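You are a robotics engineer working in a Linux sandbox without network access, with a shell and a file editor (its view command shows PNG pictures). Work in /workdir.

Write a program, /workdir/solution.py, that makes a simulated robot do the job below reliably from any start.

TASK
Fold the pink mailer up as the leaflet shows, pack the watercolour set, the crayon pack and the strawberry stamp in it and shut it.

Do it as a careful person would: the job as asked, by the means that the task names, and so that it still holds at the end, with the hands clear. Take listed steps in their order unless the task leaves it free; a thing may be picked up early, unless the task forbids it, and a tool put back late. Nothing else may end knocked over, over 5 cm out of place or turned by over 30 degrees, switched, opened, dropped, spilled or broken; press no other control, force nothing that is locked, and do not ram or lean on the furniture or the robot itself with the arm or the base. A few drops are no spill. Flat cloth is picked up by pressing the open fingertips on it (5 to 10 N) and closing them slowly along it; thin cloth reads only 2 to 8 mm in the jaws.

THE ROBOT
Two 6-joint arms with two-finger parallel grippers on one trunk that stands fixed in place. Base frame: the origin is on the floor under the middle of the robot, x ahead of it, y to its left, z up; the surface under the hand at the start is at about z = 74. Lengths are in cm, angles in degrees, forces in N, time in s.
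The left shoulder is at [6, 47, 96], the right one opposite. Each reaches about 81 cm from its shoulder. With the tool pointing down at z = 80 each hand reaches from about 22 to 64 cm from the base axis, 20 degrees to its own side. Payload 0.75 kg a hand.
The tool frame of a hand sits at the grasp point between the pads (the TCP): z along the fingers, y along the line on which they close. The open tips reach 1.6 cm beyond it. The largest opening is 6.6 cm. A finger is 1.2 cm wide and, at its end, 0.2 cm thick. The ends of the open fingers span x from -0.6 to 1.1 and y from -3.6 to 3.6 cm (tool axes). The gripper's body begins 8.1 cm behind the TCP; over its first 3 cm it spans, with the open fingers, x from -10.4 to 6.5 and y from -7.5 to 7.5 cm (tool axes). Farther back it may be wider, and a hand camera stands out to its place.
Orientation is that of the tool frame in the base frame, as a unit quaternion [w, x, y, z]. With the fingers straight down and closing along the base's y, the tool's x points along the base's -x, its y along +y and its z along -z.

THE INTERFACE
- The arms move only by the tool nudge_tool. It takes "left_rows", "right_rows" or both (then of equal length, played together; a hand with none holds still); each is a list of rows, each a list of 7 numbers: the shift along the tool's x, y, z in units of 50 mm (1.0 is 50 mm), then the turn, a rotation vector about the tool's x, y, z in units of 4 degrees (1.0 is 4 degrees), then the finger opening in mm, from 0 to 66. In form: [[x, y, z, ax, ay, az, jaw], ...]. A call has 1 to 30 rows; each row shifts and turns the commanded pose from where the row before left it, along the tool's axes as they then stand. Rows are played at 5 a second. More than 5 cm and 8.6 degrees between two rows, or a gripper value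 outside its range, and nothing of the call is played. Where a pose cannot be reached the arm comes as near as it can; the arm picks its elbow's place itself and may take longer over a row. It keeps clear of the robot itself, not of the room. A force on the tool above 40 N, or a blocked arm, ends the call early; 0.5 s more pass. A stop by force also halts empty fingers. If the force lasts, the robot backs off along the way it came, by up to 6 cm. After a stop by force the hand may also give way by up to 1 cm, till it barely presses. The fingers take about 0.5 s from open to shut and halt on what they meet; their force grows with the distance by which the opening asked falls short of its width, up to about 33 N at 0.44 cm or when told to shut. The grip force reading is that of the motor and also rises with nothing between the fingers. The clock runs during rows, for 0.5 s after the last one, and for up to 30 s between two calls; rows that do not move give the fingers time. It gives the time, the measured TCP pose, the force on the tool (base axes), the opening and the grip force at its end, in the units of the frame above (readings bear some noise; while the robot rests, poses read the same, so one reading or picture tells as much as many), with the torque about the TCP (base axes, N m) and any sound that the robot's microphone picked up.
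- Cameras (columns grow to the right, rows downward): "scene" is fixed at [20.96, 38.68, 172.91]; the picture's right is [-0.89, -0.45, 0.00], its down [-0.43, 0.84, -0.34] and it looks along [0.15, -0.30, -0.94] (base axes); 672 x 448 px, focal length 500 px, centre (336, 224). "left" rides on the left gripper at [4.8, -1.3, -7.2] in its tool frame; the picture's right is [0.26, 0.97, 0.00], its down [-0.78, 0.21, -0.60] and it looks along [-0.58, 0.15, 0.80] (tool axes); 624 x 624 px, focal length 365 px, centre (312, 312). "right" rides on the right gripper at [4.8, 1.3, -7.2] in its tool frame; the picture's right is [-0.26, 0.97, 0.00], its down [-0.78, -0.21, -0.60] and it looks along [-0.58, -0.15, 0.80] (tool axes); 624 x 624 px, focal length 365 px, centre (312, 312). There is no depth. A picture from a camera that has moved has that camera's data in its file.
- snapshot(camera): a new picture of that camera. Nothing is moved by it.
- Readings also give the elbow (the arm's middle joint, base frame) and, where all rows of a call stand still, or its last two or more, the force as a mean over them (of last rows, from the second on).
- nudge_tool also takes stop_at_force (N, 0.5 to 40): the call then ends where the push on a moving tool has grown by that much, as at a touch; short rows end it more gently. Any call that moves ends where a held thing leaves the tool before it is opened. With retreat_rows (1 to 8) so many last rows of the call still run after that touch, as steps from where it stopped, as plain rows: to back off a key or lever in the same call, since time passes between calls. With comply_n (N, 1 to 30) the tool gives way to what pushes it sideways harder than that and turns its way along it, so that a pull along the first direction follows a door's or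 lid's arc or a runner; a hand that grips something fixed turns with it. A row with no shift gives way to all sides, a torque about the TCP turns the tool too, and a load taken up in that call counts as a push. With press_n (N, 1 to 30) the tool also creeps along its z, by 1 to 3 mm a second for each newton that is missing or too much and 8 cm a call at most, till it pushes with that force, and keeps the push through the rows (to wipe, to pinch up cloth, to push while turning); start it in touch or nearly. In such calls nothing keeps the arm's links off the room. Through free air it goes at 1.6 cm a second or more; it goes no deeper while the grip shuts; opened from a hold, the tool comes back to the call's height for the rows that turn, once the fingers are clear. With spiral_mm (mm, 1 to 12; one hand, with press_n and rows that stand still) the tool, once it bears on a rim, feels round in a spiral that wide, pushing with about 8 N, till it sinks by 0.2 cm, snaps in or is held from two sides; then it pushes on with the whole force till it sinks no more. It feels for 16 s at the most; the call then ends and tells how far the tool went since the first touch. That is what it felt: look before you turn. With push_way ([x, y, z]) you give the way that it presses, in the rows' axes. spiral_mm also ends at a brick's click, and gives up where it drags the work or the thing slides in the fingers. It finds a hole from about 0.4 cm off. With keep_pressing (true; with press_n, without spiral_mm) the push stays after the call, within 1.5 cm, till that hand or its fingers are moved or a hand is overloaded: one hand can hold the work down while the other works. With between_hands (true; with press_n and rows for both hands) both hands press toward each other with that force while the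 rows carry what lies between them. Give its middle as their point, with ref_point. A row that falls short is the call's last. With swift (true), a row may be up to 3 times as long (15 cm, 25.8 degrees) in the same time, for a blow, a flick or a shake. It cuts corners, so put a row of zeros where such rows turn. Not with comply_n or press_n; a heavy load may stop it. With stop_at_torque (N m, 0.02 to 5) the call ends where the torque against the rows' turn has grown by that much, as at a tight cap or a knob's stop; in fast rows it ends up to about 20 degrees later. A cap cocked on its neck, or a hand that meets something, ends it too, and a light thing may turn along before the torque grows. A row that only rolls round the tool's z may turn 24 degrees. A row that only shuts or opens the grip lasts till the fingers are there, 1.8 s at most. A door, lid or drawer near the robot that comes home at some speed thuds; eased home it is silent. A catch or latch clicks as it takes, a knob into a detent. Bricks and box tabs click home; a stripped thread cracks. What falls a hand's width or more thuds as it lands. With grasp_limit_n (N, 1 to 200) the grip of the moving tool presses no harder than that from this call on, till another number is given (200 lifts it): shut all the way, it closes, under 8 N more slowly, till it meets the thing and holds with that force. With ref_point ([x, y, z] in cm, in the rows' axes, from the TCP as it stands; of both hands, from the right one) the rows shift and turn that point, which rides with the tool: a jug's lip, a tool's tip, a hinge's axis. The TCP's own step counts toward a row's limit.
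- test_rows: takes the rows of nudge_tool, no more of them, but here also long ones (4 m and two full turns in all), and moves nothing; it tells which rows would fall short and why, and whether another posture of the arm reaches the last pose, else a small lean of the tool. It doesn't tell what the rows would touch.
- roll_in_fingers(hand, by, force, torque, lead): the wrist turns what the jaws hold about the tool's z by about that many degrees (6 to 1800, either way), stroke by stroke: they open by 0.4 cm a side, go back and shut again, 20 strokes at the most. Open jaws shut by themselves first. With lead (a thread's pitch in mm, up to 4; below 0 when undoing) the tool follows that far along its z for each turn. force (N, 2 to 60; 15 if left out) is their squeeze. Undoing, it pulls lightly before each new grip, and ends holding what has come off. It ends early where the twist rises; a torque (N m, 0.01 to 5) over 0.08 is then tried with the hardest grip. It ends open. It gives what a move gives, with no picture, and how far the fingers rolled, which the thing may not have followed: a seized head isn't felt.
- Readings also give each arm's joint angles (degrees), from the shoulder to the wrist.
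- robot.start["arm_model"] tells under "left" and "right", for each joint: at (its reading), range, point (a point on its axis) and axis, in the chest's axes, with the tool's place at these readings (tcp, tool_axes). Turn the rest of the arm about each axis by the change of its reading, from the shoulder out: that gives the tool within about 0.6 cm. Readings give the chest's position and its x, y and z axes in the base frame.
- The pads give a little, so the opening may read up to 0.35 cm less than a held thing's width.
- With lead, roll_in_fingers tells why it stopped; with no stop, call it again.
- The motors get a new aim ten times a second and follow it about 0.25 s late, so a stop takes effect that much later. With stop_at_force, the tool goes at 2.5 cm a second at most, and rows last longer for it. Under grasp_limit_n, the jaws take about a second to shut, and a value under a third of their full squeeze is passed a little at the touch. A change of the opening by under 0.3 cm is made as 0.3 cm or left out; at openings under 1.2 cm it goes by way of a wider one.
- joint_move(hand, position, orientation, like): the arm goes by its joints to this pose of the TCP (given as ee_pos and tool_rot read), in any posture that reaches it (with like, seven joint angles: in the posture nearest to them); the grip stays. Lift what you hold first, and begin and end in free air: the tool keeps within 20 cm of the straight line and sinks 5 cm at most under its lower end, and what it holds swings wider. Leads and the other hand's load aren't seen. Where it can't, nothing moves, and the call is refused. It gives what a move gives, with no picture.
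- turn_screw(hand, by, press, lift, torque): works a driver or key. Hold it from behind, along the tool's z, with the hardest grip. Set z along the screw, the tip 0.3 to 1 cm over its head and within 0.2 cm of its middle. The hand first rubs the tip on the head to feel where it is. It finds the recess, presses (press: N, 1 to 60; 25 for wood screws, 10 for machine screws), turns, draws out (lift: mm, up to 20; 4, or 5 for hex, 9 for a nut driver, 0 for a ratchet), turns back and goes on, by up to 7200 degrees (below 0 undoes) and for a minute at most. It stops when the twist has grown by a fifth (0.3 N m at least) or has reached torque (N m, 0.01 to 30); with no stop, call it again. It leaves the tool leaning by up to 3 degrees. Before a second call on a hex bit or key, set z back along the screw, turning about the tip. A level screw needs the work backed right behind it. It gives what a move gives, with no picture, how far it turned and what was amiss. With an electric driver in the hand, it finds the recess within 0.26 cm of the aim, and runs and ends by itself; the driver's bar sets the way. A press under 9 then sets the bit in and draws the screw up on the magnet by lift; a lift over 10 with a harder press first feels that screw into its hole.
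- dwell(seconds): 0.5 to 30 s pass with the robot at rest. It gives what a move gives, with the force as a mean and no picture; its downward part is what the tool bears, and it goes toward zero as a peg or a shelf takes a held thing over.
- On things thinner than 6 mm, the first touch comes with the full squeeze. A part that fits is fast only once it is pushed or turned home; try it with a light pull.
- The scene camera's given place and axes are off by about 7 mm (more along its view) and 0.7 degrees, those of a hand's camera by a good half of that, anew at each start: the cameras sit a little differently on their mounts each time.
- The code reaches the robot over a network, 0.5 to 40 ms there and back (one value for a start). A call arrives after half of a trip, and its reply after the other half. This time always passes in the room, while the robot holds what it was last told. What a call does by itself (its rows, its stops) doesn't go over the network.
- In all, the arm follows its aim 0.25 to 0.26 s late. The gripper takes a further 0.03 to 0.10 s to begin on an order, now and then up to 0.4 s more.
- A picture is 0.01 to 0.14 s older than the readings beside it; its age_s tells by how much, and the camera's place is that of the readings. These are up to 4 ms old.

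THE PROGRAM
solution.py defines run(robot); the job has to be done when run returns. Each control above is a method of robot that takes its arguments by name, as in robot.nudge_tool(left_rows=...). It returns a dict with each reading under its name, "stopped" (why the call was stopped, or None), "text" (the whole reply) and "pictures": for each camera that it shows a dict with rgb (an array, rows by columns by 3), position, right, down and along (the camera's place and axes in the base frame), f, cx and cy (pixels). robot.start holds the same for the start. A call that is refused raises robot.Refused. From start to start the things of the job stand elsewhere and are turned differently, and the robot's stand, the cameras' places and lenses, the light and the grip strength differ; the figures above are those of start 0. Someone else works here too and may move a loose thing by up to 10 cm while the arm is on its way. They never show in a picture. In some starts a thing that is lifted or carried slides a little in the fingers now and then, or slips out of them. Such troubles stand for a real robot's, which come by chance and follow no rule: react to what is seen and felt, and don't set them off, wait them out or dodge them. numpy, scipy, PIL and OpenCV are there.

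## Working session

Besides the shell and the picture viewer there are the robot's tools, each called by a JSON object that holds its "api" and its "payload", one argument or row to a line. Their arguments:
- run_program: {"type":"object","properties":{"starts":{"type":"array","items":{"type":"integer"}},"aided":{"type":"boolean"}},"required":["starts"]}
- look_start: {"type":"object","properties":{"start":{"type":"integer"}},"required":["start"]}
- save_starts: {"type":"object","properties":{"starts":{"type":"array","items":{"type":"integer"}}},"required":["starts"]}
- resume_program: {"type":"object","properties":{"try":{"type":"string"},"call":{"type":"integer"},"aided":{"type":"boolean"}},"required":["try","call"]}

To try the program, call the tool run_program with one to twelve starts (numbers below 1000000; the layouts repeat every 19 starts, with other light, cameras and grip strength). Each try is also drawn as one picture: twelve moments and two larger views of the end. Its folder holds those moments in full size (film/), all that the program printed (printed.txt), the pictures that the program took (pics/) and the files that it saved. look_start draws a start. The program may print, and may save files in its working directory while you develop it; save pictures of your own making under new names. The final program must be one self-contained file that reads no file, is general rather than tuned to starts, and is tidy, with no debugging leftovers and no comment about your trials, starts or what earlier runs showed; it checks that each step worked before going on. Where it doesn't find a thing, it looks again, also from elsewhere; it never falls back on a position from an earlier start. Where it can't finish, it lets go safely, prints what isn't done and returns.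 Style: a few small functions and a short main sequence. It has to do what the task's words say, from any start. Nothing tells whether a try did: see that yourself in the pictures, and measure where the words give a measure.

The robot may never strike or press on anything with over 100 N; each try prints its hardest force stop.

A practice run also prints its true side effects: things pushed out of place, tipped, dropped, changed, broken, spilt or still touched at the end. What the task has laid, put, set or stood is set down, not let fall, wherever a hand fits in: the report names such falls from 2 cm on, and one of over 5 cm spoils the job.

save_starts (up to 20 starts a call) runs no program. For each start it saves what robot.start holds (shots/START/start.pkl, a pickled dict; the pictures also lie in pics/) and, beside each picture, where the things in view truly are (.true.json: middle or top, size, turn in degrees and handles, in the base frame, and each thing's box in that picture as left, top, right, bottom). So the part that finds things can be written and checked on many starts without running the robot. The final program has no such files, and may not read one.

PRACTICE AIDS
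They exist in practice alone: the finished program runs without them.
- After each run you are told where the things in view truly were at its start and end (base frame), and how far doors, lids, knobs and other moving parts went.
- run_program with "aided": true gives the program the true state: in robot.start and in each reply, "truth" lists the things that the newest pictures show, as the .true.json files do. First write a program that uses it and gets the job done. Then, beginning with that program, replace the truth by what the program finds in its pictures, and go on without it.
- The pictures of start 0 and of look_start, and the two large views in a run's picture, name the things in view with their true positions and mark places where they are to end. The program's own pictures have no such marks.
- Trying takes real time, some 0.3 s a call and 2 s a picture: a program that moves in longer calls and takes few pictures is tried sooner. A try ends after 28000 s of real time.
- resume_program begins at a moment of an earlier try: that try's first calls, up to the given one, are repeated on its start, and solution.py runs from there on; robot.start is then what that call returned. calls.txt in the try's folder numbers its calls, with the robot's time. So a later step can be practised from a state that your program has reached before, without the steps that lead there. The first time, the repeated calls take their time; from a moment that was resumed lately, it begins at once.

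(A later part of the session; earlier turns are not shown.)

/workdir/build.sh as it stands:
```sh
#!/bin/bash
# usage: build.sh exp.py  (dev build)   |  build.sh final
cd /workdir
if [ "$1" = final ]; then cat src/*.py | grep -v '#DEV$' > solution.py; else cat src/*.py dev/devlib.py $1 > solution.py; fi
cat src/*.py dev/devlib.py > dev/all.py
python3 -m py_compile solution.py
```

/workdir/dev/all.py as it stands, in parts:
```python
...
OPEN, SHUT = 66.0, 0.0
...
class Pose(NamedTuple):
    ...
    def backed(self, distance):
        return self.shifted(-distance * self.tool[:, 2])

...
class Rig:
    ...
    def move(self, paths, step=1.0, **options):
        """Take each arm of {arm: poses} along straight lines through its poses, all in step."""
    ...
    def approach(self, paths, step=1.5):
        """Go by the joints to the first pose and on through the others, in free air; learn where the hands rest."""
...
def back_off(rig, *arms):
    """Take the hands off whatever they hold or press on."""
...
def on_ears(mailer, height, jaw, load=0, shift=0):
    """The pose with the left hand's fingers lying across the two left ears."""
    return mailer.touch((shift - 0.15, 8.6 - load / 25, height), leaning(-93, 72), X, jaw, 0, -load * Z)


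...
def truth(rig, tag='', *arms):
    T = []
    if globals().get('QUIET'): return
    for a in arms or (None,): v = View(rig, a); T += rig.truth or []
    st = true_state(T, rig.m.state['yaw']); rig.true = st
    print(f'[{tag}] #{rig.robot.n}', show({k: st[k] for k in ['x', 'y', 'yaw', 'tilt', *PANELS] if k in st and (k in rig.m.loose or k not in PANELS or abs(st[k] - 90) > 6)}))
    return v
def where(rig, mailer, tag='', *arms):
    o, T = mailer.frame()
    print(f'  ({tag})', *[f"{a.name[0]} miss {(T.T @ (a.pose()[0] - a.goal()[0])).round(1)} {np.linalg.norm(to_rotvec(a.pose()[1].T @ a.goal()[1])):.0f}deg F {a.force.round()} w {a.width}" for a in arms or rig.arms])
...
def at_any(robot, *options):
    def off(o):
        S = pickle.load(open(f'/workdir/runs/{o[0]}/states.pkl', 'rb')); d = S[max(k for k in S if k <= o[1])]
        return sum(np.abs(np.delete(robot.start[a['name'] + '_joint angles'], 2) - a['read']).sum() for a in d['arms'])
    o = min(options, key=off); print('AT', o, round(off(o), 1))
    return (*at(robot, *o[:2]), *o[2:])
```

```bash
cd /workdir && for s in 44 38 39 42 43 46 49 50 55; do echo "#### $s"; awk '/^== 19/{p=1} p' runs/093_start$s/log.txt | cut -c1-170 | head -11; grep -B1 '^== 19' runs/093_start$s/log.txt | head -1; done; cat dev/e43.py
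```

```text
#### 44
== 19 close_lid from call 439
[wrapped] #446 x=38.7 y=-0.1 yaw=2 lid=19 tuck=104 Lw=95 Rw=95
  (1.7) r miss [-0.2  0.2  0.6] 1deg F [10.  4.  2.] w 4.02
[over] #448 x=39.5 y=-0.1 yaw=6 lid=51 tuck=99 Lw=95 Rw=95
  (3.7) r miss [-0.   0.   0.1] 1deg F [ 9.  4. -5.] w 3.81
[in] #450 x=39.8 y=0.1 yaw=6 lid=62 tuck=99 Lw=95 Rw=95
  () r miss [0.6 0.3 1.9] 2deg F [-1. -4. 24.] w 3.16
[taken] #452 x=39.9 y=0.0 yaw=7 lid=75 tuck=61 Lw=95 Rw=95
  () r miss [ 0.5 -0.   0.3] 1deg F [-4. -0. -5.] w 6.59
[pressed] #455 x=39.9 y=0.0 yaw=7 lid=87 tuck=38 Lw=95 Rw=95
  () r miss [ 0.5 -0.1  0.1] 1deg F [ 2.  1. 14.] w 6.59
[look] #439 t=1153 x=38.6 y=-0.3 yaw=3 lid=8 tuck=54 Lw=93 Rw=92 e=0.93
#### 38
== 19 close_lid from call 511
[wrapped] #518 x=38.4 y=-0.2 yaw=1 lid=16 tuck=112 Lw=94 Rw=98
  (2.2) r miss [-0.1 -0.   0.4] 0deg F [11.  2.  2.] w 4.06
[over] #520 x=38.5 y=-0.2 yaw=1 lid=44 tuck=115 Lw=94 Rw=98
  (29.9) r miss [-0.2  0.1  0.3] 1deg F [ 6.  5. -1.] w 3.89
[in] #522 x=39.0 y=-0.1 yaw=2 lid=70 tuck=112 Lw=94 Rw=98
  () r miss [-0.2  0.1 -0.3] 1deg F [5. 4. 5.] w 3.82
[taken] #524 x=39.0 y=-0.2 yaw=2 lid=74 tuck=101 Lw=94 Rw=97
  () r miss [0.2 0.  0.2] 1deg F [-2. -2. -6.] w 6.6
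[pressed] #527 x=39.0 y=-0.2 yaw=2 lid=91 tuck=89 Lw=94 Rw=97
  () r miss [ 0.1 -0.2 -0.5] 1deg F [ 2.  1. 13.] w 6.6
[look] #511 t=1346 x=38.6 y=-0.1 yaw=1 lid=6 tuck=57 Lw=86(!94) Rw=97 e=0.94
#### 39
== 19 close_lid from call 449
[wrapped] #456 x=38.0 y=-0.1 yaw=3 lid=14 tuck=114 Lw=93 Rw=97
  (2.3) r miss [-0.  -0.   0.4] 0deg F [11.  4.  1.] w 4.03
[over] #458 x=38.1 y=0.0 yaw=3 lid=43 tuck=115 Lw=93 Rw=97
  (22.7) r miss [-0.1 -0.   0.5] 0deg F [4. 1. 2.] w 3.86
[in] #460 x=38.5 y=0.1 yaw=4 lid=70 tuck=113 Lw=93 Rw=97
  () r miss [-0.2 -0.  -0.1] 1deg F [4. 4. 6.] w 3.77
STOP stopped in row 2 (right hand): the held thing left the tool; the commanded pose is now the [3.1 0.5 1.5] [2.5 1.7 1.4]
  aligned left [-0. -0.  0.] 1215.4 None
  aligned right [0. 0. 0.] 1216.2 None
[taken] #465 x=38.7 y=0.1 yaw=4 lid=74 tuck=102 Lw=93 Rw=96
[look] #449 t=1184 x=38.6(!38.0) y=-0.0 yaw=1(!3) tuck=59 Lw=92 Rw=97 e=0.94
#### 42
== 19 close_lid from call 454
[wrapped] #461 x=38.6 y=0.1 yaw=3 lid=7 tuck=111 Lw=95 Rw=95
  (1.5) r miss [-0.1  0.   0.3] 0deg F [11.  4.  1.] w 3.98
[over] #463 x=38.7 y=0.1 yaw=3 lid=45 tuck=113 Lw=94 Rw=94
  (2.4) r miss [-0.3  0.1  0.2] 1deg F [6. 4. 1.] w 4.0
[in] #465 x=38.9 y=0.1 yaw=4 lid=70 tuck=117 Lw=94 Rw=94
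  () r miss [-0.2  0.1 -0.1] 1deg F [3. 4. 7.] w 3.55
[taken] #467 x=38.8 y=-0.1 yaw=4 lid=73 tuck=102 Lw=94 Rw=94
  () r miss [0.4 0.  0.2] 1deg F [-2.  0. -6.] w 6.6
[pressed] #470 x=38.8 y=-0.1 yaw=4 lid=91 tuck=89 Lw=94 Rw=94
  () r miss [-0.1 -0.3 -0.4] 1deg F [ 0.  1. 12.] w 6.56
[look] #454 t=1190 x=38.8 y=-0.3 yaw=2 tuck=58 Lw=98 Rw=90 e=0.90
#### 43
== 19 close_lid from call 485
[wrapped] #492 x=39.4 y=0.1 yaw=1 lid=14 tuck=110 Lw=91 Rw=96
  (1.8) r miss [-0.1  0.   0.4] 0deg F [12.  4.  2.] w 4.01
[over] #494 x=39.5 y=0.0 yaw=1 lid=43 tuck=117 Lw=91 Rw=94
  (3.3) r miss [-0.1  0.1  0.3] 1deg F [8. 3. 0.] w 3.89
[in] #496 x=39.7 y=0.0 yaw=2 lid=70 tuck=125 Lw=91 Rw=94
  () r miss [-0.2 -0.  -0. ] 1deg F [5. 4. 6.] w 3.28
[taken] #498 x=39.5 y=-0.2 yaw=1 lid=72 tuck=102 Lw=91 Rw=94
  () r miss [ 0.3 -0.1  0.3] 1deg F [-2. -2. -5.] w 6.56
[pressed] #501 x=39.5 y=-0.2 yaw=1 lid=91 tuck=89 Lw=91 Rw=94
  () r miss [-0.  -0.4 -0.5] 1deg F [ 3.  1. 10.] w 6.54
[look] #485 t=1266 x=39.4 y=-0.3 yaw=0 lid=6 tuck=59 Lw=96(!91) Rw=93 e=0.89
#### 46
== 19 close_lid from call 443
[wrapped] #450 x=39.5 y=-0.4 yaw=1 lid=15 tuck=110 Lw=94 Rw=95
  (2.1) r miss [-0.3  0.1  0.4] 0deg F [8. 4. 0.] w 3.97
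[over] #452 x=39.5 y=-0.4 yaw=1 lid=44 tuck=117 Lw=94 Rw=95
  (1.4) r miss [-0.1  0.2  0.2] 0deg F [ 5.  2. -1.] w 3.96
[in] #454 x=39.6 y=-0.6 yaw=2 lid=70 tuck=121 Lw=94 Rw=94
  () r miss [-0.2 -0.1 -0.2] 1deg F [2. 3. 8.] w 3.51
[taken] #456 x=39.7 y=-0.6 yaw=2 lid=74 tuck=102 Lw=94 Rw=94
  () r miss [0.3 0.  0.1] 1deg F [ 0.  1. -5.] w 6.58
[pressed] #459 x=39.7 y=-0.6 yaw=2 lid=91 tuck=89 Lw=94 Rw=94
  () r miss [ 0.  -0.3 -0.5] 2deg F [ 1.  1. 12.] w 6.56
[look] #443 t=1152 x=39.2 y=-0.4 yaw=2 lid=6 tuck=57 Lw=93 Rw=90 e=0.91
#### 49
== 19 close_lid from call 430
[wrapped] #437 x=37.9 y=-0.3 yaw=1 lid=14 tuck=109 Lw=94 Rw=96
  (1.2) r miss [0.  0.1 0.4] 0deg F [11.  4.  1.] w 4.02
[over] #439 x=38.0 y=-0.3 yaw=1 lid=44 tuck=114 Lw=94 Rw=91
  (5.0) r miss [-0.1  0.2  0.3] 1deg F [4. 4. 0.] w 3.9
[in] #441 x=38.1 y=-0.1 yaw=2 lid=70 tuck=118 Lw=94 Rw=91
  () r miss [-0.3  0.3 -0.1] 0deg F [3. 4. 6.] w 3.42
[taken] #443 x=38.1 y=-0.3 yaw=2 lid=71 tuck=102 Lw=94 Rw=91
  () r miss [0.4 0.3 0.5] 1deg F [-2. -1. -5.] w 6.6
[pressed] #446 x=38.1 y=-0.3 yaw=2 lid=91 tuck=89 Lw=94 Rw=91
  () r miss [-0.1 -0.1 -0.5] 1deg F [ 1.  1. 11.] w 6.6
[look] #430 t=1130 x=38.5(!37.9) y=-0.3 yaw=1 lid=6 tuck=58 Lw=96 Rw=96 e=0.91
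#### 50
== 19 close_lid from call 463
[wrapped] #470 x=38.8 y=0.1 yaw=3 lid=14 tuck=112 Lw=94 Rw=98
  (1.9) r miss [-0.2  0.   0.4] 1deg F [12.  3.  2.] w 4.01
[over] #472 x=39.1 y=0.1 yaw=4 lid=47 tuck=112 Lw=94 Rw=98
  (2.2) r miss [-0.3  0.1  0. ] 1deg F [9. 6. 0.] w 4.03
[in] #474 x=39.4 y=0.1 yaw=5 lid=70 tuck=113 Lw=94 Rw=98
  () r miss [-0.2 -0.  -0.3] 1deg F [5. 5. 6.] w 3.76
[taken] #476 x=39.3 y=0.0 yaw=5 lid=74 tuck=101 Lw=94 Rw=98
  () r miss [ 0.3 -0.1  0.1] 1deg F [-2. -0. -5.] w 6.59
[pressed] #479 x=39.3 y=0.0 yaw=5 lid=91 tuck=89 Lw=94 Rw=98
  () r miss [-0.1 -0.3 -0.6] 2deg F [ 2.  1. 12.] w 6.59
[look] #463 t=1216 x=38.7 y=-0.1 yaw=2 tuck=59 Lw=93 Rw=96 e=0.97
#### 55
== 19 close_lid from call 433
[wrapped] #440 x=38.2 y=0.0 yaw=2 lid=13 tuck=108 Lw=96 Rw=96
  (1.9) r miss [-0.2  0.   0.4] 0deg F [11.  5.  1.] w 4.03
[over] #442 x=38.6 y=-0.1 yaw=3 lid=46 tuck=109 Lw=94 Rw=93
  (2.9) r miss [-0.1 -0.1  0.3] 1deg F [ 6.  4. -1.] w 3.96
[in] #444 x=38.6 y=0.0 yaw=3 lid=70 tuck=109 Lw=94 Rw=93
  () r miss [-0.3  0.  -0.1] 1deg F [3. 4. 6.] w 3.81
[taken] #446 x=38.5 y=-0.1 yaw=3 lid=73 tuck=102 Lw=94 Rw=93
  () r miss [0.2 0.  0.4] 1deg F [-1. -1. -5.] w 6.6
[pressed] #449 x=38.5 y=-0.1 yaw=3 lid=91 tuck=89 Lw=94 Rw=93
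  () r miss [-0.2 -0.3 -0.4] 1deg F [ 2.  1. 11.] w 6.6
[look] #433 t=1148 x=38.4 y=-0.2 yaw=2 tuck=57 Lw=94 Rw=95 e=0.86
VERBOSE=True
def run(robot):
    rig, m = at_any(robot, ('090_start27', 214), ('086_start14', 254))[:2]
    steps(rig, m, 9, 10)
```

```bash
cd /workdir && cat > dev/e44.py <<'EOF'
def run(robot):
    rig, m = at_any(robot, ('093_start54', 240), ('093_start52', 229), ('093_start53', 213))[:2]
    arm = rig.left
    back_off(rig, arm)
    rig.approach({arm: [on_ears(m, 13, OPEN).backed(5), on_ears(m, 8, OPEN)]})
    truth(rig, 'above', None, arm); where(rig, m, '', arm)
    for point in (6.8, OPEN), (6.5, OPEN, 3), (6.2, 48, 5), (5.8, 32, 7), (5.5, 22, 6):
        rig.move({arm: [on_ears(m, *point)]}, 0.3)
        truth(rig, str(point), None, arm); where(rig, m, '', arm)
EOF
./build.sh dev/e44.py
```

```text
(no output)
```

{"api": "resume_program", "payload": {
  "try": "093_start54",
  "call": 240,
  "aided": true
}}

```text
start 54: the program ran to its end; ended at 699 s after 20 calls; force stops 0; side effects: prize left front ear is still touched; prize left back ear is still touched; picture: runs/094_start54/film.png
truly, at the start (base frame, cm): pink mailer middle [29.3, 2.2, 74.2], turned -76.0 degrees; watercolour set middle [35.6, -26.6, 75.7], turned -94.0 degrees; pink mailer inside top [29.7, 2.3, 74.3], turned -76.0 degrees; crayon pack middle [26.8, -26.2, 75.8], turned -89.0 degrees; strawberry stamp middle [44.4, -27.0, 75.8], turned -87.0 degrees; prize board middle [35.6, -26.6, 74.5], turned -92.0 degrees; pink mailer right inner wall middle [34.5, -18.8, 74.1], turned to -0.0 degrees (shut 90.0, open 0.0); pink mailer front wall middle [19.6, -0.1, 74.1], turned to 0.0 degrees (shut 90.0, open 0.0); pink mailer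 right outer wall middle [32.7, -11.6, 74.2], turned to 0.0 degrees (shut 90.0, open 0.0); pink mailer back wall middle [39.1, 4.6, 74.2], turned to -0.0 degrees (shut 90.0, open 0.0); pink mailer right front ear middle [22.9, -13.2, 74.1], turned to -0.0 degrees (shut 90.0, open 0.0); pink mailer right wall top middle [33.6, -15.2, 74.2], turned to -0.0 degrees (shut 90.0, open 0.0); pink mailer right back ear middle [42.2, -8.5, 74.2], turned to -0.0 degrees (shut 90.0, open 0.0); pink mailer left outer wall middle [26.0, 16.1, 74.2], turned to -0.0 degrees (shut 90.0, open 0.0); pink mailer left front ear middle [16.5, 13.0, 74.1], turned to 0.0 degrees (shut 90.0, open 0.0); pink mailer left back ear middle [35.8, 17.7, 74.2], turned to 0.0 degrees (shut 90.0, open 0.0)
truly, at the end (base frame, cm): pink mailer middle [34.9, 11.9, 74.1], turned -95.0 degrees; watercolour set middle [35.1, -26.2, 75.7], turned -95.0 degrees; pink mailer inside top [35.3, 11.9, 74.3], turned -95.0 degrees; crayon pack middle [26.4, -25.9, 75.7], turned -89.0 degrees; strawberry stamp middle [43.9, -26.6, 75.8], turned -88.0 degrees; pink mailer left front ear middle [32.4, 22.8, 77.3], turned to 86.5 degrees (shut 90.0, open 0.0); pink mailer left back ear middle [39.8, 22.6, 77.6], turned to 79.5 degrees (shut 90.0, open 0.0); pink mailer left outer wall middle [36.2, 26.1, 74.1], turned to 0.0 degrees (shut 90.0, open 0.0); pink mailer left lid wing middle [43.2, 23.5, 87.5], turned to -3.0 degrees (shut 90.0, open 0.0); pink mailer left wall top middle [36.5, 29.8, 74.2], turned to 1.0 degrees (shut 90.0, open 0.0); pink mailer front wall middle [28.4, 12.5, 77.5], turned to 92.0 degrees (shut 90.0, open 0.0); pink mailer back wall middle [41.8, 11.3, 77.6], turned to 86.0 degrees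 (shut 90.0, open 0.0); pink mailer lid middle [42.0, 11.3, 87.4], turned to 4.4 degrees (shut 90.0, open 0.0); pink mailer left inner wall middle [36.8, 33.5, 74.2], turned to 0.1 degrees (shut 90.0, open 0.0); pink mailer tuck flap middle [41.9, 11.3, 97.0], turned to 0.1 degrees (shut 90.0, open 0.0); pink mailer right front ear middle [30.5, 1.7, 77.3], turned to 88.2 degrees (shut 90.0, open 0.0)
truly, parts that move: pink mailer right inner wall turns from 90 (shut) to 0 (open) degrees: -0 at the start, -0.1 to 34 on the way, 16 at the end; pink mailer front wall turns from 90 (shut) to 0 (open) degrees: 0 at the start, 0 to 150.3 on the way, 92 at the end; pink mailer right outer wall turns from 90 (shut) to 0 (open) degrees: 0 at the start, -3 to 77.5 on the way, 39.1 at the end; pink mailer back wall turns from 90 (shut) to 0 (open) degrees: -0 at the start, -0 to 86 on the way, 86 at the end; pink mailer right front ear turns from 90 (shut) to 0 (open) degrees: -0 at the start, -41.1 to 144.4 on the way, 88.2 at the end; pink mailer right wall top turns from 90 (shut) to 0 (open) degrees: -0 at the start, -1 to 14.6 on the way, 1.4 at the end; pink mailer right back ear turns from 90 (shut) to 0 (open) degrees: -0 at the start, -6.2 to 142.1 on the way, 81.8 at the end; pink mailer left outer wall turns from 90 (shut) to 0 (open) degrees: -0 at the start, -0.1 to 0.6 on the way, 0 at the end
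```

{"api": "resume_program", "payload": {
  "try": "093_start52",
  "call": 229,
  "aided": true
}}

```text
start 52: the program ran to its end; ended at 668 s after 20 calls; force stops 1, the hardest at 40 N; side effects: prize left front ear is still touched; prize left back ear is still touched; picture: runs/095_start52/film.png
truly, at the start (base frame, cm): pink mailer middle [29.1, 3.0, 74.1], turned -109.0 degrees; watercolour set middle [39.3, -29.3, 75.7], turned -90.0 degrees; pink mailer inside top [29.5, 2.9, 74.3], turned -109.0 degrees; crayon pack middle [30.5, -29.6, 75.7], turned -85.0 degrees; strawberry stamp middle [48.1, -29.0, 75.8], turned -83.0 degrees; pink mailer back wall middle [38.6, -0.3, 74.1], turned to -0.0 degrees (shut 90.0, open 0.0); prize board middle [39.3, -29.3, 74.4], turned -88.0 degrees; pink mailer left back ear middle [43.0, 12.5, 74.1], turned to 0.0 degrees (shut 90.0, open 0.0); pink mailer lid middle [47.9, -3.6, 74.1], turned to 0.0 degrees (shut 90.0, open 0.0); pink mailer left outer wall middle [33.8, 16.4, 74.1], turned to 0.0 degrees (shut 90.0, open 0.0); pink mailer right back ear middle [34.0, -13.0, 74.1], turned to 0.0 degrees (shut 90.0, open 0.0); pink mailer front wall middle [19.7, 6.3, 74.1], turned to 0.0 degrees (shut 90.0, open 0.0); pink mailer right outer wall middle [24.4, -10.4, 74.1], turned to 0.0 degrees (shut 90.0, open 0.0); pink mailer left lid wing middle [52.1, 7.9, 74.1], turned to 0.0 degrees (shut 90.0, open 0.0); pink mailer left wall top middle [35.1, 20.0, 74.1], turned to 0.0 degrees (shut 90.0, open 0.0); pink mailer right lid wing middle [44.0, -15.2, 74.1], turned to 0.0 degrees (shut 90.0, open 0.0)
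truly, at the end (base frame, cm): pink mailer middle [35.2, 11.5, 74.1], turned -95.0 degrees; watercolour set middle [39.3, -29.3, 75.7], turned -90.0 degrees; pink mailer inside top [35.6, 11.5, 74.3], turned -95.0 degrees; crayon pack middle [30.5, -29.6, 75.7], turned -85.0 degrees; strawberry stamp middle [48.1, -29.0, 75.8], turned -83.0 degrees; pink mailer left front ear middle [32.4, 22.3, 77.5], turned to 89.8 degrees (shut 90.0, open 0.0); pink mailer left back ear middle [40.0, 22.0, 77.5], turned to 81.5 degrees (shut 90.0, open 0.0); pink mailer left outer wall middle [36.6, 25.7, 74.2], turned to 0.1 degrees (shut 90.0, open 0.0); pink mailer left lid wing middle [42.4, 23.1, 87.5], turned to -2.8 degrees (shut 90.0, open 0.0); pink mailer left wall top middle [36.9, 29.4, 74.2], turned to 0.7 degrees (shut 90.0, open 0.0); pink mailer back wall middle [41.9, 10.8, 77.6], turned to 88.6 degrees (shut 90.0, open 0.0); pink mailer front wall middle [28.4, 12.1, 77.5], turned to 87.7 degrees (shut 90.0, open 0.0); pink mailer lid middle [41.2, 10.9, 87.4], turned to 8.7 degrees (shut 90.0, open 0.0); pink mailer left inner wall middle [37.3, 33.1, 74.2], turned to -0.0 degrees (shut 90.0, open 0.0); pink mailer tuck flap middle [39.9, 11.0, 96.8], turned to 0.1 degrees (shut 90.0, open 0.0); pink mailer right back ear middle [37.9, 0.3, 77.5], turned to 83.4 degrees (shut 90.0, open 0.0)
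truly, parts that move: pink mailer back wall turns from 90 (shut) to 0 (open) degrees: -0 at the start, -0.1 to 88.6 on the way, 88.6 at the end; pink mailer left back ear turns from 90 (shut) to 0 (open) degrees: 0 at the start, -3.1 to 138.6 on the way, 81.5 at the end; pink mailer lid turns from 90 (shut) to 0 (open) degrees: 0 at the start, 0 to 24.4 on the way, 8.7 at the end; pink mailer left outer wall turns from 90 (shut) to 0 (open) degrees: 0 at the start, -0.1 to 0.6 on the way, 0.1 at the end; pink mailer right back ear turns from 90 (shut) to 0 (open) degrees: 0 at the start, -3.1 to 140.9 on the way, 83.4 at the end; pink mailer front wall turns from 90 (shut) to 0 (open) degrees: 0 at the start, 0 to 148.2 on the way, 87.7 at the end; pink mailer right outer wall turns from 90 (shut) to 0 (open) degrees: 0 at the start, -2.5 to 73 on the way, 36.6 at the end; pink mailer left lid wing turns from 90 (shut) to 0 (open) degrees: 0 at the start, -28 to 91.6 on the way, -2.8 at the end
```

```bash
cd /workdir; cat runs/094_start54/log.txt runs/095_start52/log.txt | cut -c1-170; ls runs/094_start54/pics runs/095_start52/pics | grep png | tr '\n' ' '; cat > dev/mont.py <<'EOF'
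import sys, cv2, numpy as np
out, cols, size, *files = sys.argv[1:]
cols, size = int(cols), int(size)
ims = [cv2.imread(f) for f in files]
ims = [cv2.resize(i, (size, size * i.shape[0] // i.shape[1]), interpolation=cv2.INTER_AREA) for i in ims]
h = max(i.shape[0] for i in ims)
ims = [np.pad(i, ((0, h - i.shape[0]), (0, 0), (0, 0))) for i in ims]
while len(ims) % cols: ims.append(np.zeros_like(ims[0]))
cv2.imwrite(out, np.vstack([np.hstack(ims[r:r + cols]) for r in range(0, len(ims), cols)]))
EOF
python3 dev/mont.py /tmp/m.png 3 500 $(ls runs/094_start54/pics/*left.png | tail -6)
```

```text
AT ('093_start54', 240) 0.3
resumed from state 240 at call 240
[above] #245 x=34.9 y=11.9 yaw=-5 front=75 back=70 lid=5 Lfe=82 Lbe=78 Lw=-3 Rfe=84
  () l miss [0.5 0.3 0.1] 0deg F [-8.  4.  6.] w 6.6
[(6.8, 66.0)] #248 x=34.9 y=11.9 yaw=-5 front=77 back=70 lid=5 Lfe=83 Lbe=78 Lw=-3 Rfe=84
  () l miss [ 0.1 -0.   0.1] 0deg F [-7.  3.  8.] w 6.58
[(6.5, 66.0, 3)] #251 x=34.9 y=11.9 yaw=-5 front=79 back=69 lid=5 Lfe=84 Lbe=78 Lw=-3 Rfe=84
  () l miss [0.4 0.  0.4] 1deg F [-6.  4. 18.] w 6.53
[(6.2, 48, 5)] #254 x=34.9 y=11.9 yaw=-5 front=84 back=75 lid=5 Lfe=85 Lbe=78 Lw=-3 Rfe=84
  () l miss [0.4 0.1 0.4] 2deg F [-5.  5. 20.] w 4.71
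[(5.8, 32, 7)] #257 x=34.9 y=11.9 yaw=-5 front=88 back=81 lid=5 Lfe=86 Lbe=79 Lw=-3 Rfe=84
  () l miss [0.3 0.1 0.4] 2deg F [-11.   7.  26.] w 3.03
[(5.5, 22, 6)] #260 x=34.9 y=11.9 yaw=-5 front=92 back=86 lid=4 Lfe=86 Lbe=80 Lw=-3 Rfe=88
  () l miss [ 0.3 -0.   0.3] 1deg F [-2.  5. 23.] w 2.07
AT ('093_start52', 229) 0.1
resumed from state 229 at call 229
[above] #234 x=35.2 y=11.5 yaw=-5 front=75 back=70 lid=8 Lfe=86 Lbe=79 Lw=-3 Rfe=83
  () l miss [0.1 0.1 0. ] 1deg F [-8.  3.  6.] w 6.6
[(6.8, 66.0)] #237 x=35.2 y=11.5 yaw=-5 front=76 back=68 lid=8 Lfe=87 Lbe=80 Lw=-3 Rfe=83
  () l miss [ 0.3 -0.1  0.2] 2deg F [-7.  2. 10.] w 6.58
[(6.5, 66.0, 3)] #240 x=35.2 y=11.5 yaw=-5 front=78 back=67 lid=8 Lfe=87 Lbe=80 Lw=-3 Rfe=83
  () l miss [ 0.5 -0.   0.5] 2deg F [-7.  4. 17.] w 6.53
[(6.2, 48, 5)] #243 x=35.2 y=11.5 yaw=-5 front=79 back=76 lid=9 Lfe=89 Lbe=81 Lw=-3 Rfe=83
  () l miss [ 0.4 -0.1  0.4] 2deg F [-7.  6. 20.] w 4.7
[(5.8, 32, 7)] #246 x=35.2 y=11.5 yaw=-5 front=83 back=83 lid=9 Lfe=90 Lbe=81 Lw=-3 Rfe=83
  () l miss [ 0.3 -0.1  0.4] 2deg F [-5.  5. 24.] w 3.02
[(5.5, 22, 6)] #249 x=35.2 y=11.5 yaw=-5 front=88 back=89 lid=9 Lfe=90 Lbe=82 Lw=-3 Rbe=83
  () l miss [ 0.3 -0.1  0.4] 2deg F [-8.  4. 24.] w 1.95
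286_right.png 290_scene.png 291_left.png 293_scene.png 294_left.png 296_scene.png 297_left.png 299_scene.png 300_left.png 302_scene.png 303_left.png 305_scene.png 306_left.png 275_right.png 279_scene.png 280_left.png 282_scene.png 283_left.png 285_scene.png 286_left.png 288_scene.png 289_left.png 291_scene.png 292_left.png 294_scene.png 295_left.png 
```

View /tmp/m.png

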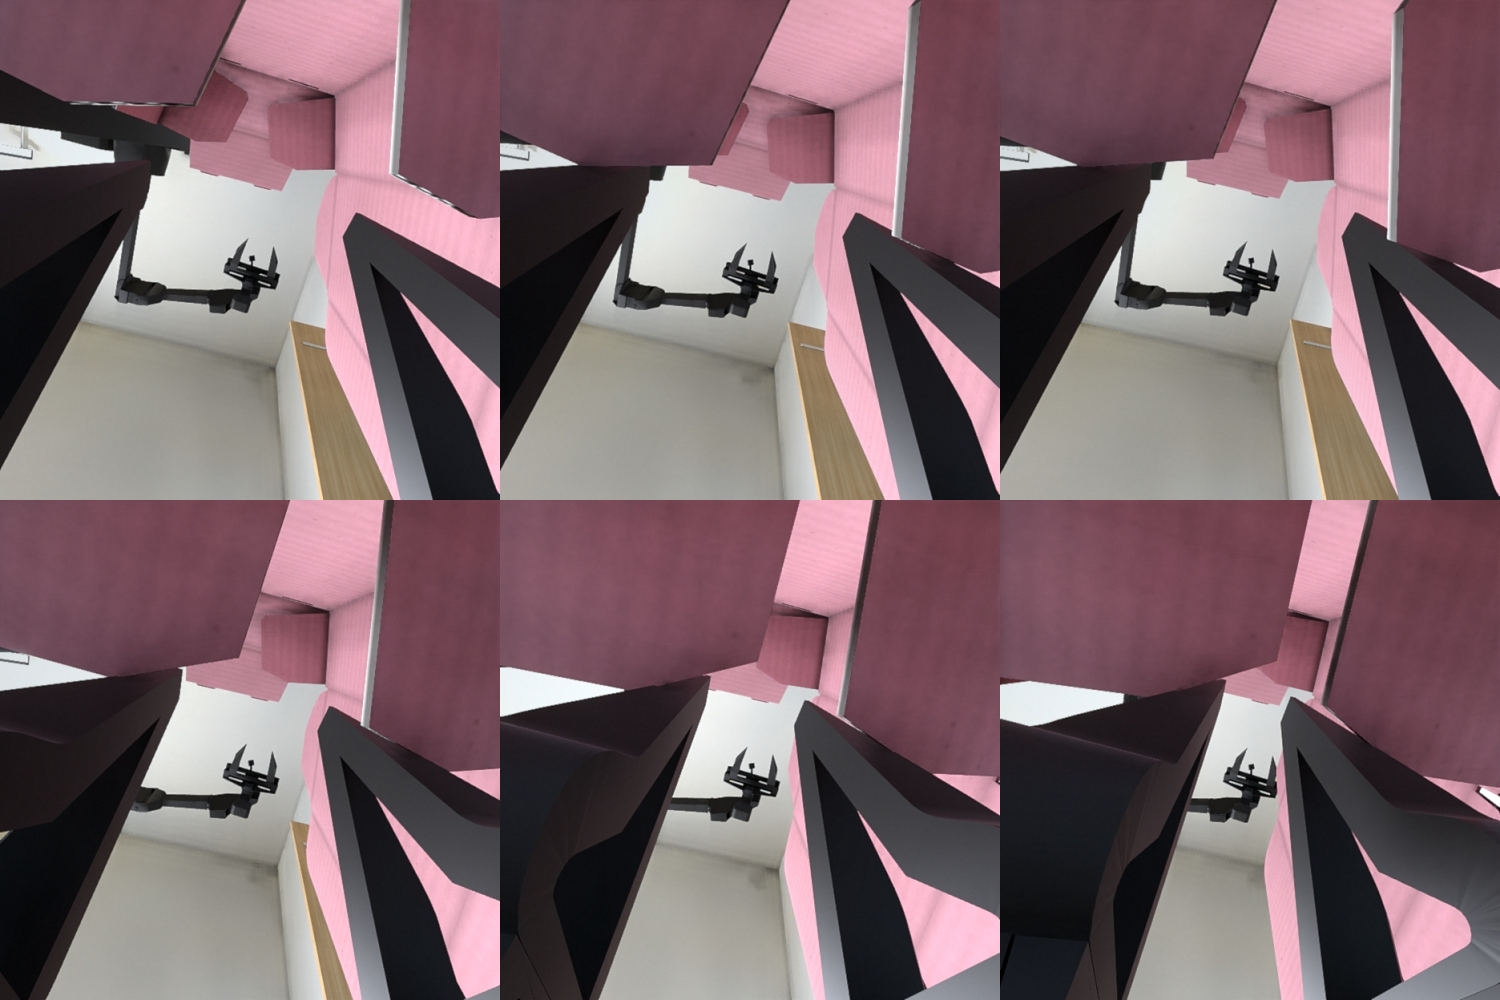

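```bash
cd /workdir && sed -n 228,242p runs/093_start52/calls.txt | cut -c1-150; ls runs/093_start52/film; ls runs/093_start52/ ; ls runs/093_start52/pics | grep png | sed -n 50,70p | tr '\n' ' '; tail -5 runs/093_start52/printed.txt
```

```text
228 652.9 s snapshot
229 652.9 s snapshot
230 658.9 s nudge_tool
231 661.3 s nudge_tool
232 663.1 s nudge_tool
233 666.3 s nudge_tool
234 669.9 s nudge_tool
235 671.9 s nudge_tool
236 674.9 s nudge_tool
237 680.0 s nudge_tool
238 683.5 s nudge_tool
239 683.6 s snapshot
240 685.8 s nudge_tool
241 685.9 s snapshot
242 688.4 s nudge_tool
00_0s.png
01_57s.png
02_96s.png
03_153s.png
04_228s.png
05_336s.png
06_524s.png
07_588s.png
08_688s.png
09_785s.png
10_895s.png
11_972s.png
calls.txt
film
film.png
log.txt
looks.pkl
pics
printed.txt
solution.py
states.pkl
views.pkl
244_left.png 245_right.png 257_scene.png 258_right.png 266_scene.png 267_right.png 277_right.png 279_right.png 282_right.png 286_right.png 288_right.png 292_right.png 294_right.png 298_right.png 300_right.png 305_scene.png 308_scene.png 309_left.png 310_right.png 318_scene.png 319_left.png 
```

```bash
cd /workdir && python3 dev/mont.py /tmp/m.png 2 672 runs/093_start52/pics/266_scene.png runs/093_start52/film/08_688s.png runs/093_start52/pics/277_right.png runs/095_start52/pics/294_scene.png
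```

```text
(no output)
```

View /tmp/m.png

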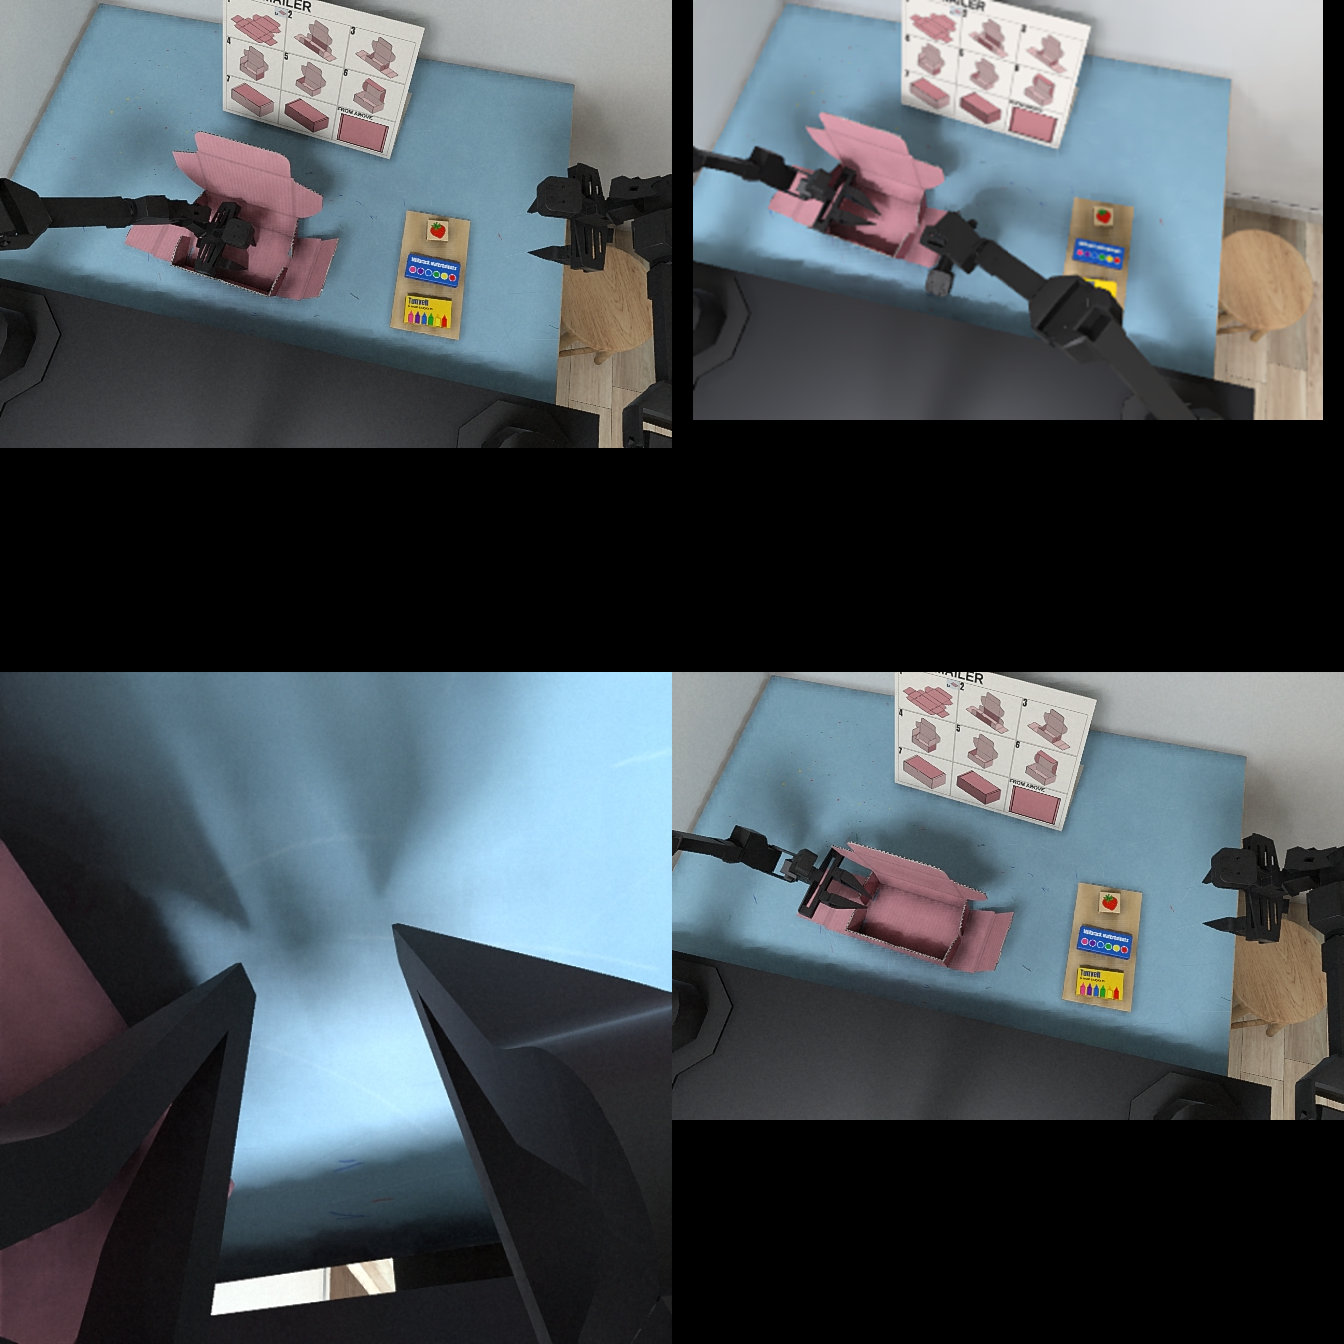

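```bash
cd /workdir && sed -n 135,330p src/c_vision.py
```

```text
    def depth(self, points):
        return (points - self.place) @ self.axes[:, 2]

    def project(self, points):
        seen = (points - self.place) @ self.axes
        return seen[..., :2] / np.maximum(seen[..., 2:], 0.5) * self.f + self.centre

    def colours(self):
        """How pink each pixel is (below 0: the blue table), and whether it shows something other than the robot."""
        r, g, b = cv2.split(cv2.GaussianBlur(self.rgb.astype(np.float32), (0, 0), 0.8))
        pink = np.minimum(r - g, r + b - 2 * g + 10) / (r + g + b + 60)
        return pink, (r + g + b > 330) | (b - r > 0.09 * (r + g + b) + 12) | (pink > 0.075) & (r - g > 20)

    def votes(self):
        """1 where the picture is pink, 0 on the robot and -1 elsewhere."""
        pink, clear = self.colours()
        return np.where(pink > 0.04, 1, -1).astype(np.float32) * clear

    def plan(self, image, height, middle, reach, scale):
        """An image of this view as seen from above on a level plane: rows along x, columns along y."""
        ticks = np.arange(-reach * scale, reach * scale + 1) / scale
        x, y = np.meshgrid(ticks + middle[0], ticks + middle[1], indexing="ij")
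        points = np.stack([x, y, np.full_like(x, height)], -1)
        pixels = np.where(self.depth(points)[..., None] > 1, self.project(points), -9).astype(np.float32)
        return cv2.remap(image, pixels[..., 0], pixels[..., 1], cv2.INTER_LINEAR)

    def silhouette(self, mailer):
        mask = np.zeros(self.rgb.shape[:2], np.uint8)
        for i, outline in enumerate(mailer.outlines()):
            if self.depth(outline).min() > 0.5 or i < len(PANELS):
                corners = np.clip(self.project(in_front(outline, self)), -3e3, 3e3)
                if len(corners) > 2 and (i < len(PANELS) or not mailer.state["front"]):
                    cv2.fillPoly(mask, [np.round(corners * 8).astype(np.int32)], int(i < len(PANELS)), shift=3)
        return mask


def in_front(outline, view, near=2.0):
    """The part of a polygon that lies in front of the camera."""
    kept, depth = [], view.depth(outline) - near
    for a, b, da, db in zip(outline, np.roll(outline, -1, 0), depth, np.roll(depth, -1)):
        if da > 0:
            kept.append(a)
        if da * db < 0:
            kept.append(a + (b - a) * da / (da - db))
    return np.reshape(kept, (-1, 3))


def sample(image, pixels):
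    return map_coordinates(image, [pixels[..., 1], pixels[..., 0]], order=1, output=np.float32)


def match_edges(view, mailer, reach):
    """Seek the mailer's outline within `reach` pixels of where it is expected: (samples, pixels, normals)."""
    corners, points = np.vstack(mailer.outlines()), mailer.edge_points()
    pixels = view.project(points)
    along = view.project(points + (corners[EDGE_TO] - corners[EDGE_FROM]) * 0.01) - pixels
    normals = along[:, ::-1] * vec(1, -1) / (np.linalg.norm(along, axis=1, keepdims=True) + 1e-9)
    mask = view.silhouette(mailer)
    sides = sample(mask, pixels - 2 * normals) - sample(mask, pixels + 2 * normals)
    inside = np.all((pixels > 4) & (pixels < np.array(mask.shape[::-1]) - 5), axis=1)
    index = np.flatnonzero((np.abs(sides) > 0.7) & inside & (view.depth(points) > 3))
    normals = normals[index] * np.sign(sides[index])[:, None]
    steps = np.arange(-reach - 4, reach + 5)
    lines = pixels[index, None] + normals[:, None] * steps[:, None]
    pink, clear = (sample(image, lines) for image in view.colours())
    fits = (pink[:, 1:-7] > 0.045) & (clear[:, 1:-7] > 0.9) & (
        (pink[:, 7:-1] < 0.02) & (clear[:, 7:-1] > 0.9) | (pink[:, 6:-2] < 0.0) & (clear[:, 6:-2] > 0.9))
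    drop = (pink[:, 2:-6] + pink[:, 3:-5] - pink[:, 5:-3] - pink[:, 6:-2]) / 2
    score = drop * fits / (1 + (steps[4:-4] / reach) ** 2)
    best, rows = np.clip(score.argmax(1), 1, 2 * reach - 1), np.arange(len(index))
    before, at, after = (np.maximum(drop[rows, best + k], 0) for k in (-1, 0, 1))
    shift = steps[4:-4][best] + (after - before) / (before + at + after + 1e-9)
    found = score.max(1) > 0.03
    return index[found], (pixels[index] + normals * shift[:, None])[found], normals[found]


def fit_edges(views, mailer, start, spread, apply, reaches, extra=lambda: ()):
    """Adjust values, which `apply` puts into effect, till the outline matches. Gives the pixel errors left."""
    values = start
    for reach in reaches:
        apply(values)
        matches = [match_edges(view, mailer, reach) for view in views]

        def errors(trial):
            apply(trial)
            points = mailer.edge_points()
            return np.concatenate([((view.project(points[index]) - pixels) * normals).sum(1)
                                   for view, (index, pixels, normals) in zip(views, matches)])

        def cost(trial):
            e = errors(trial) / max(reach / 5, 1)
            return np.r_[np.sign(e) * np.sqrt(np.log1p(e * e)), (trial - start) / spread * 2, extra()]

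        values = least_squares(cost, values, x_scale=spread, max_nfev=8).x
    return errors(values)


def fit_mailer(views, mailer, spread, reaches=(30, 18, 10, 6, 4)):
    """Refine those entries of the mailer's state that `spread` names, each uncertain by about that much."""
    def apply(values):
        mailer.state.update(zip(spread, values))

    start = vec(*(mailer.state[name] for name in spread))
    return fit_edges(views, mailer, start, vec(*spread.values()), apply, reaches)


def scan(views, mailer, choices):
    """Set entries of the state, one by one, to that choice with which the mailer covers the most pink and the least else."""
    votes = [view.votes() for view in views]

    def merit(name, value):
        shapes = (view.silhouette(mailer.but({name: value})) for view in views)
        return sum(cv2.mean(vote, shape)[0] * cv2.countNonZero(shape) for vote, shape in zip(votes, shapes))

    for name, values in choices.items():
        mailer.state[name] = max(values, key=lambda value: merit(name, value) - 3 * abs(value - mailer.state[name]))


def seek(view, mailer, reach=80):
    """If the mailer's silhouette covers clearly more pink when shifted or turned, put it there."""
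    votes, middle = np.pad(view.votes(), reach), mailer.frame()[0] + 4 * Z
    pixels_per_cm = (view.project(middle + np.array([X, Y])) - view.project(middle)).T
    shape = view.silhouette(mailer)
    best = (shape * view.votes()).sum() + 0.15 * shape.sum(), {}
    for yaw in mailer.state["yaw"] + np.arange(-60, 61, 6):
        shape = view.silhouette(mailer.but({"yaw": yaw})).astype(np.float32)
        _, score, _, pixel = cv2.minMaxLoc(cv2.matchTemplate(votes, shape, cv2.TM_CCORR))
        if score > best[0]:
            x, y = middle[:2] + np.linalg.solve(pixels_per_cm, vec(*pixel) - reach)
            best = score, {"x": x, "y": y, "yaw": yaw}
    if best[1]: print("MOVED", np.round(list(best[1].values()), 1), np.round([mailer.state[k] for k in ("x", "y", "yaw")], 1))  #DEV
    mailer.state.update(best[1])


def find_blank(view):
    """Match the flat blank's shape against the pink in the scene picture."""
    scale, middle, reach = 2, (38, 5), 70
    pink, clear = view.colours()
    votes = view.plan(np.where(pink > 0.05, 1, -1).astype(np.float32) * clear, TABLE, middle, reach, scale)
    best = (0, None)
    for yaw in range(-180, 180, 3):
        shape = np.zeros((72 * scale + 1,) * 2, np.float32)
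        for outline in Mailer(36, 36, yaw).outlines()[:len(PANELS)]:
            cv2.fillPoly(shape, [np.round(outline[:, 1::-1] * scale).astype(np.int32)], 1)
        shape = 2 * shape - cv2.dilate(shape, np.ones((9, 9)))
        _, score, _, (column, row) = cv2.minMaxLoc(cv2.matchTemplate(votes, shape, cv2.TM_CCORR))
        if score > best[0]:
            best = score, Mailer(middle[0] - reach + row / scale + 36, middle[1] - reach + column / scale + 36, yaw)
    return best[1] if best[0] > 600 * scale ** 2 else None


FINGERTIPS = np.array([[0.82, -3.3, 1.6], [0.82, 3.3, 1.6]])  # the corners next to the camera, with open jaws


def find_fingertips(views):
    """The pixels of both fingertips: the fingers are what stays dark in all of one hand's pictures."""
    dark = cv2.GaussianBlur(np.max([view.rgb for view in views], axis=(0, 3)), (0, 0), 0.8) < 120
    rows, columns = np.nonzero(dark)
    pixels, side, found = np.c_[columns, rows].astype(float), views[0].arm.side, []
    for tip, way in zip(expected_fingertips(views[0])[::side], (vec(0.7 * side, -0.7), vec(-0.15 * side, -1))):
        near = pixels[np.linalg.norm(pixels - tip, axis=1) < 70]
        found.append(near[np.argsort(near @ way)[-3:]].mean(0) + way if len(near) > 3 else tip)
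    return np.array(found[::side])


def expected_fingertips(view):
    p, tool = forward(view.arm.side, view.read + view.arm.offset)
    return view.project(p + FINGERTIPS @ tool.T)


def calibrate(rig, mailer, views):
    """Fit the joints' offsets, the cameras' mounts and the blank's place to pictures of the flat blank."""
    own = [[view for view in views if view.arm is arm] for arm in rig.arms]
    tips = [find_fingertips(group) for group in own]

    def apply(values):
        mailer.state.update(zip(("x", "y", "yaw"), values))
        (rig.scene_mount, rig.left.offset, rig.left.mount, rig.right.offset,
         rig.right.mount) = values[3:].reshape(5, 6).copy()
        for view in views:
            view.aim()

    def tip_errors():
        return np.ravel([expected_fingertips(group[0]) - pixels for group, pixels in zip(own, tips)]) * 1.5

    start = np.r_[[mailer.state[name] for name in ("x", "y", "yaw")], np.zeros(30)]
    spread = np.r_[3, 3, 3, [0.7] * 6, [0.8, 0.6, 0.6, 3, 2, 4, *[0.35] * 6] * 2]
    errors = fit_edges(views, mailer, start, spread, apply, (70, 50, 35, 20, 10, 6, 4), tip_errors)
    print("calib", len(errors), np.median(np.abs(errors)).round(2), np.mean(np.abs(errors) < 2.5).round(2), "tips", (tip_errors() / 1.5).round(1), np.round([mailer.state[k] for k in ("x", "y", "yaw")], 2))  #DEV
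    print(" offsets", *[a.offset.round(1) for a in rig.arms]); dump_views("views.pkl", views, mailer)  #DEV
    return len(errors) > 600 and np.mean(np.abs(errors) < 2.5) > 0.7
```

```bash
cd /workdir && for s in 54 55; do grep -E '^(==|\[look\])' runs/093_start$s/log.txt | cut -c1-150 | head -28; done
```

```text
== 0 pry_wing from call 40
[look] #49 t=96 x=28.7(!27.9) y=11.0 yaw=-2 e=0.99
[look] #58 t=116 x=28.6(!27.8) y=12.1 yaw=-6 e=0.99
[look] #69 t=148 x=28.6(!27.9) y=12.4 yaw=-7 Lw=19 e=0.98
[look] #78 t=173 x=28.6(!27.9) y=12.3 yaw=-7 Lw=35(!47) e=0.98
[look] #87 t=198 x=28.6(!27.9) y=12.4 yaw=-7 Lw=36(!52) e=1.00
[look] #96 t=223 x=28.6(!27.9) y=12.4 yaw=-7 Lw=38(!52) e=0.99
== 1 start_back_wall from call 96
[look] #113 t=282 x=28.6(!27.8) y=12.4 yaw=-7 back=50 Lw=17 e=0.96
== 2 pry_front_wall from call 113
[look] #123 t=309 x=40.0(!39.4) y=12.3 yaw=-2 back=45 Lw=16 e=0.98
[look] #136 t=350 x=40.1(!39.5) y=12.3 yaw=-2 front=19 back=43 Lw=16 e=0.97
== 3 push_front_wall from call 136
[look] #152 t=401 x=40.3(!39.7) y=12.1 yaw=-3 front=90 back=44 Lfe=-19 Lw=16 Rfe=-21 e=0.97
== 4 swing_back_wall from call 152
[look] #171 t=464 x=40.0(!39.4) y=12.3 yaw=-3 front=90 back=80 Lfe=-19 Rfe=-19 e=0.97
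== 5 turn_ears from call 171
[look] #190 t=529 x=40.0(!39.3) y=11.9 yaw=-2 front=78 back=72 Lfe=84 Lbe=85(!78) Rfe=-19 e=0.98
== 6 turn_ears from call 190
[look] #209 t=595 x=39.9(!39.2) y=11.7(!12.2) yaw=-2 front=77 back=70 Lfe=84 Lbe=86(!78) Rfe=84 Rbe=84 e=0.99
== 7 kink_flap from call 209
[look] #219 t=620 x=35.7(!35.0) y=11.5 yaw=-6 front=75 back=72 Lfe=86 Lbe=85(!78) Rfe=84 Rbe=87 e=0.96
[look] #231 t=656 x=35.6(!35.0) y=11.6 yaw=-5 front=77 back=71 Lfe=87 Lbe=87(!78) Rfe=84 Rbe=87(!81) Ri=18 e=0.99
== 8 lift_flap from call 231
[look] #240 t=685 x=35.6(!34.9) y=11.6 yaw=-5 front=77 back=71 Lfe=87 Lbe=88(!78) Rfe=84 Rbe=87(!82) Ro=40 Ri=15 e=0.99
== 9 roll_side from call 240
[look] #279 t=766 x=36.1(!35.5) y=11.5 yaw=-5 front=96 back=79 lid=8 Lfe=87 Lbe=91(!78) Rfe=87 Rbe=87 Ro=84 Rt=44 Ri=65(!97) e=0.97
[look] #317 t=844 x=36.4(!35.9) y=11.3 yaw=-5 front=96 back=77 lid=10(!5) Lfe=87 Lbe=94(!78) Rfe=87 Rbe=87 Ro=117(!88) Rt=45 Ri=66(!98) e=0.97
== 0 pry_wing from call 40
[look] #49 t=93 x=29.2 y=11.8 yaw=-3 e=1.00
[look] #60 t=125 x=29.5 y=12.0 yaw=-4 Lw=20 e=0.99
[look] #69 t=151 x=29.5 y=12.0 yaw=-4 Lw=50 e=0.98
== 1 start_back_wall from call 69
[look] #86 t=210 x=29.5 y=11.9 yaw=-4 back=52 Lw=15 e=0.98
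== 2 pry_front_wall from call 86
[look] #96 t=236 x=40.4 y=12.5 yaw=-1 back=45 Lw=15 e=0.95
[look] #109 t=276 x=40.6 y=12.4 yaw=-1 front=18 back=45 Lw=15 e=0.98
== 3 push_front_wall from call 109
[look] #125 t=331 x=41.2 y=12.3 yaw=-5 front=90 back=43 Lfe=-17 Lw=17 Rfe=-18 e=0.98
== 4 swing_back_wall from call 125
[look] #144 t=394 x=41.0 y=12.2 yaw=-4 front=90 back=79 Lfe=-17 Rfe=-17 e=0.98
== 5 turn_ears from call 144
[look] #163 t=459 x=41.1 y=12.2 yaw=-4 front=75 back=71 Lfe=84 Lbe=84 Rfe=-15 e=0.98
== 6 turn_ears from call 163
[look] #182 t=524 x=40.8 y=12.1 yaw=-4 front=77 back=71 Lfe=84 Lbe=82 Rfe=84 Rbe=86 e=0.97
== 7 kink_flap from call 182
[look] #192 t=551 x=35.2 y=11.6 yaw=-6 front=76 back=72 Lfe=87 Lbe=82 Rfe=87 Rbe=86 e=0.97
[look] #204 t=587 x=35.1 y=11.6 yaw=-5 front=76 back=71 Lfe=87 Lbe=82 Rfe=88 Rbe=86(!80) Ri=22 e=0.96
== 8 lift_flap from call 204
[look] #213 t=615 x=35.2 y=11.7 yaw=-5 front=77 back=71 Lfe=88 Lbe=82 Rfe=88 Rbe=87(!81) Ro=33 Ri=28(!20) e=0.98
== 9 roll_side from call 213
[look] #237 t=678 x=35.1 y=11.6 yaw=-6 lid=6 Lfe=90 Lbe=81 e=0.95
== 10 kink_flap from call 237
[look] #246 t=702 x=41.5 y=0.8 yaw=16 Lfe=90(!84) Lbe=81 e=0.93
[look] #255 t=731 x=41.8 y=0.6 yaw=16 Lfe=90(!84) Lbe=81 Li=18 e=0.90
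== 11 lift_flap from call 255
```

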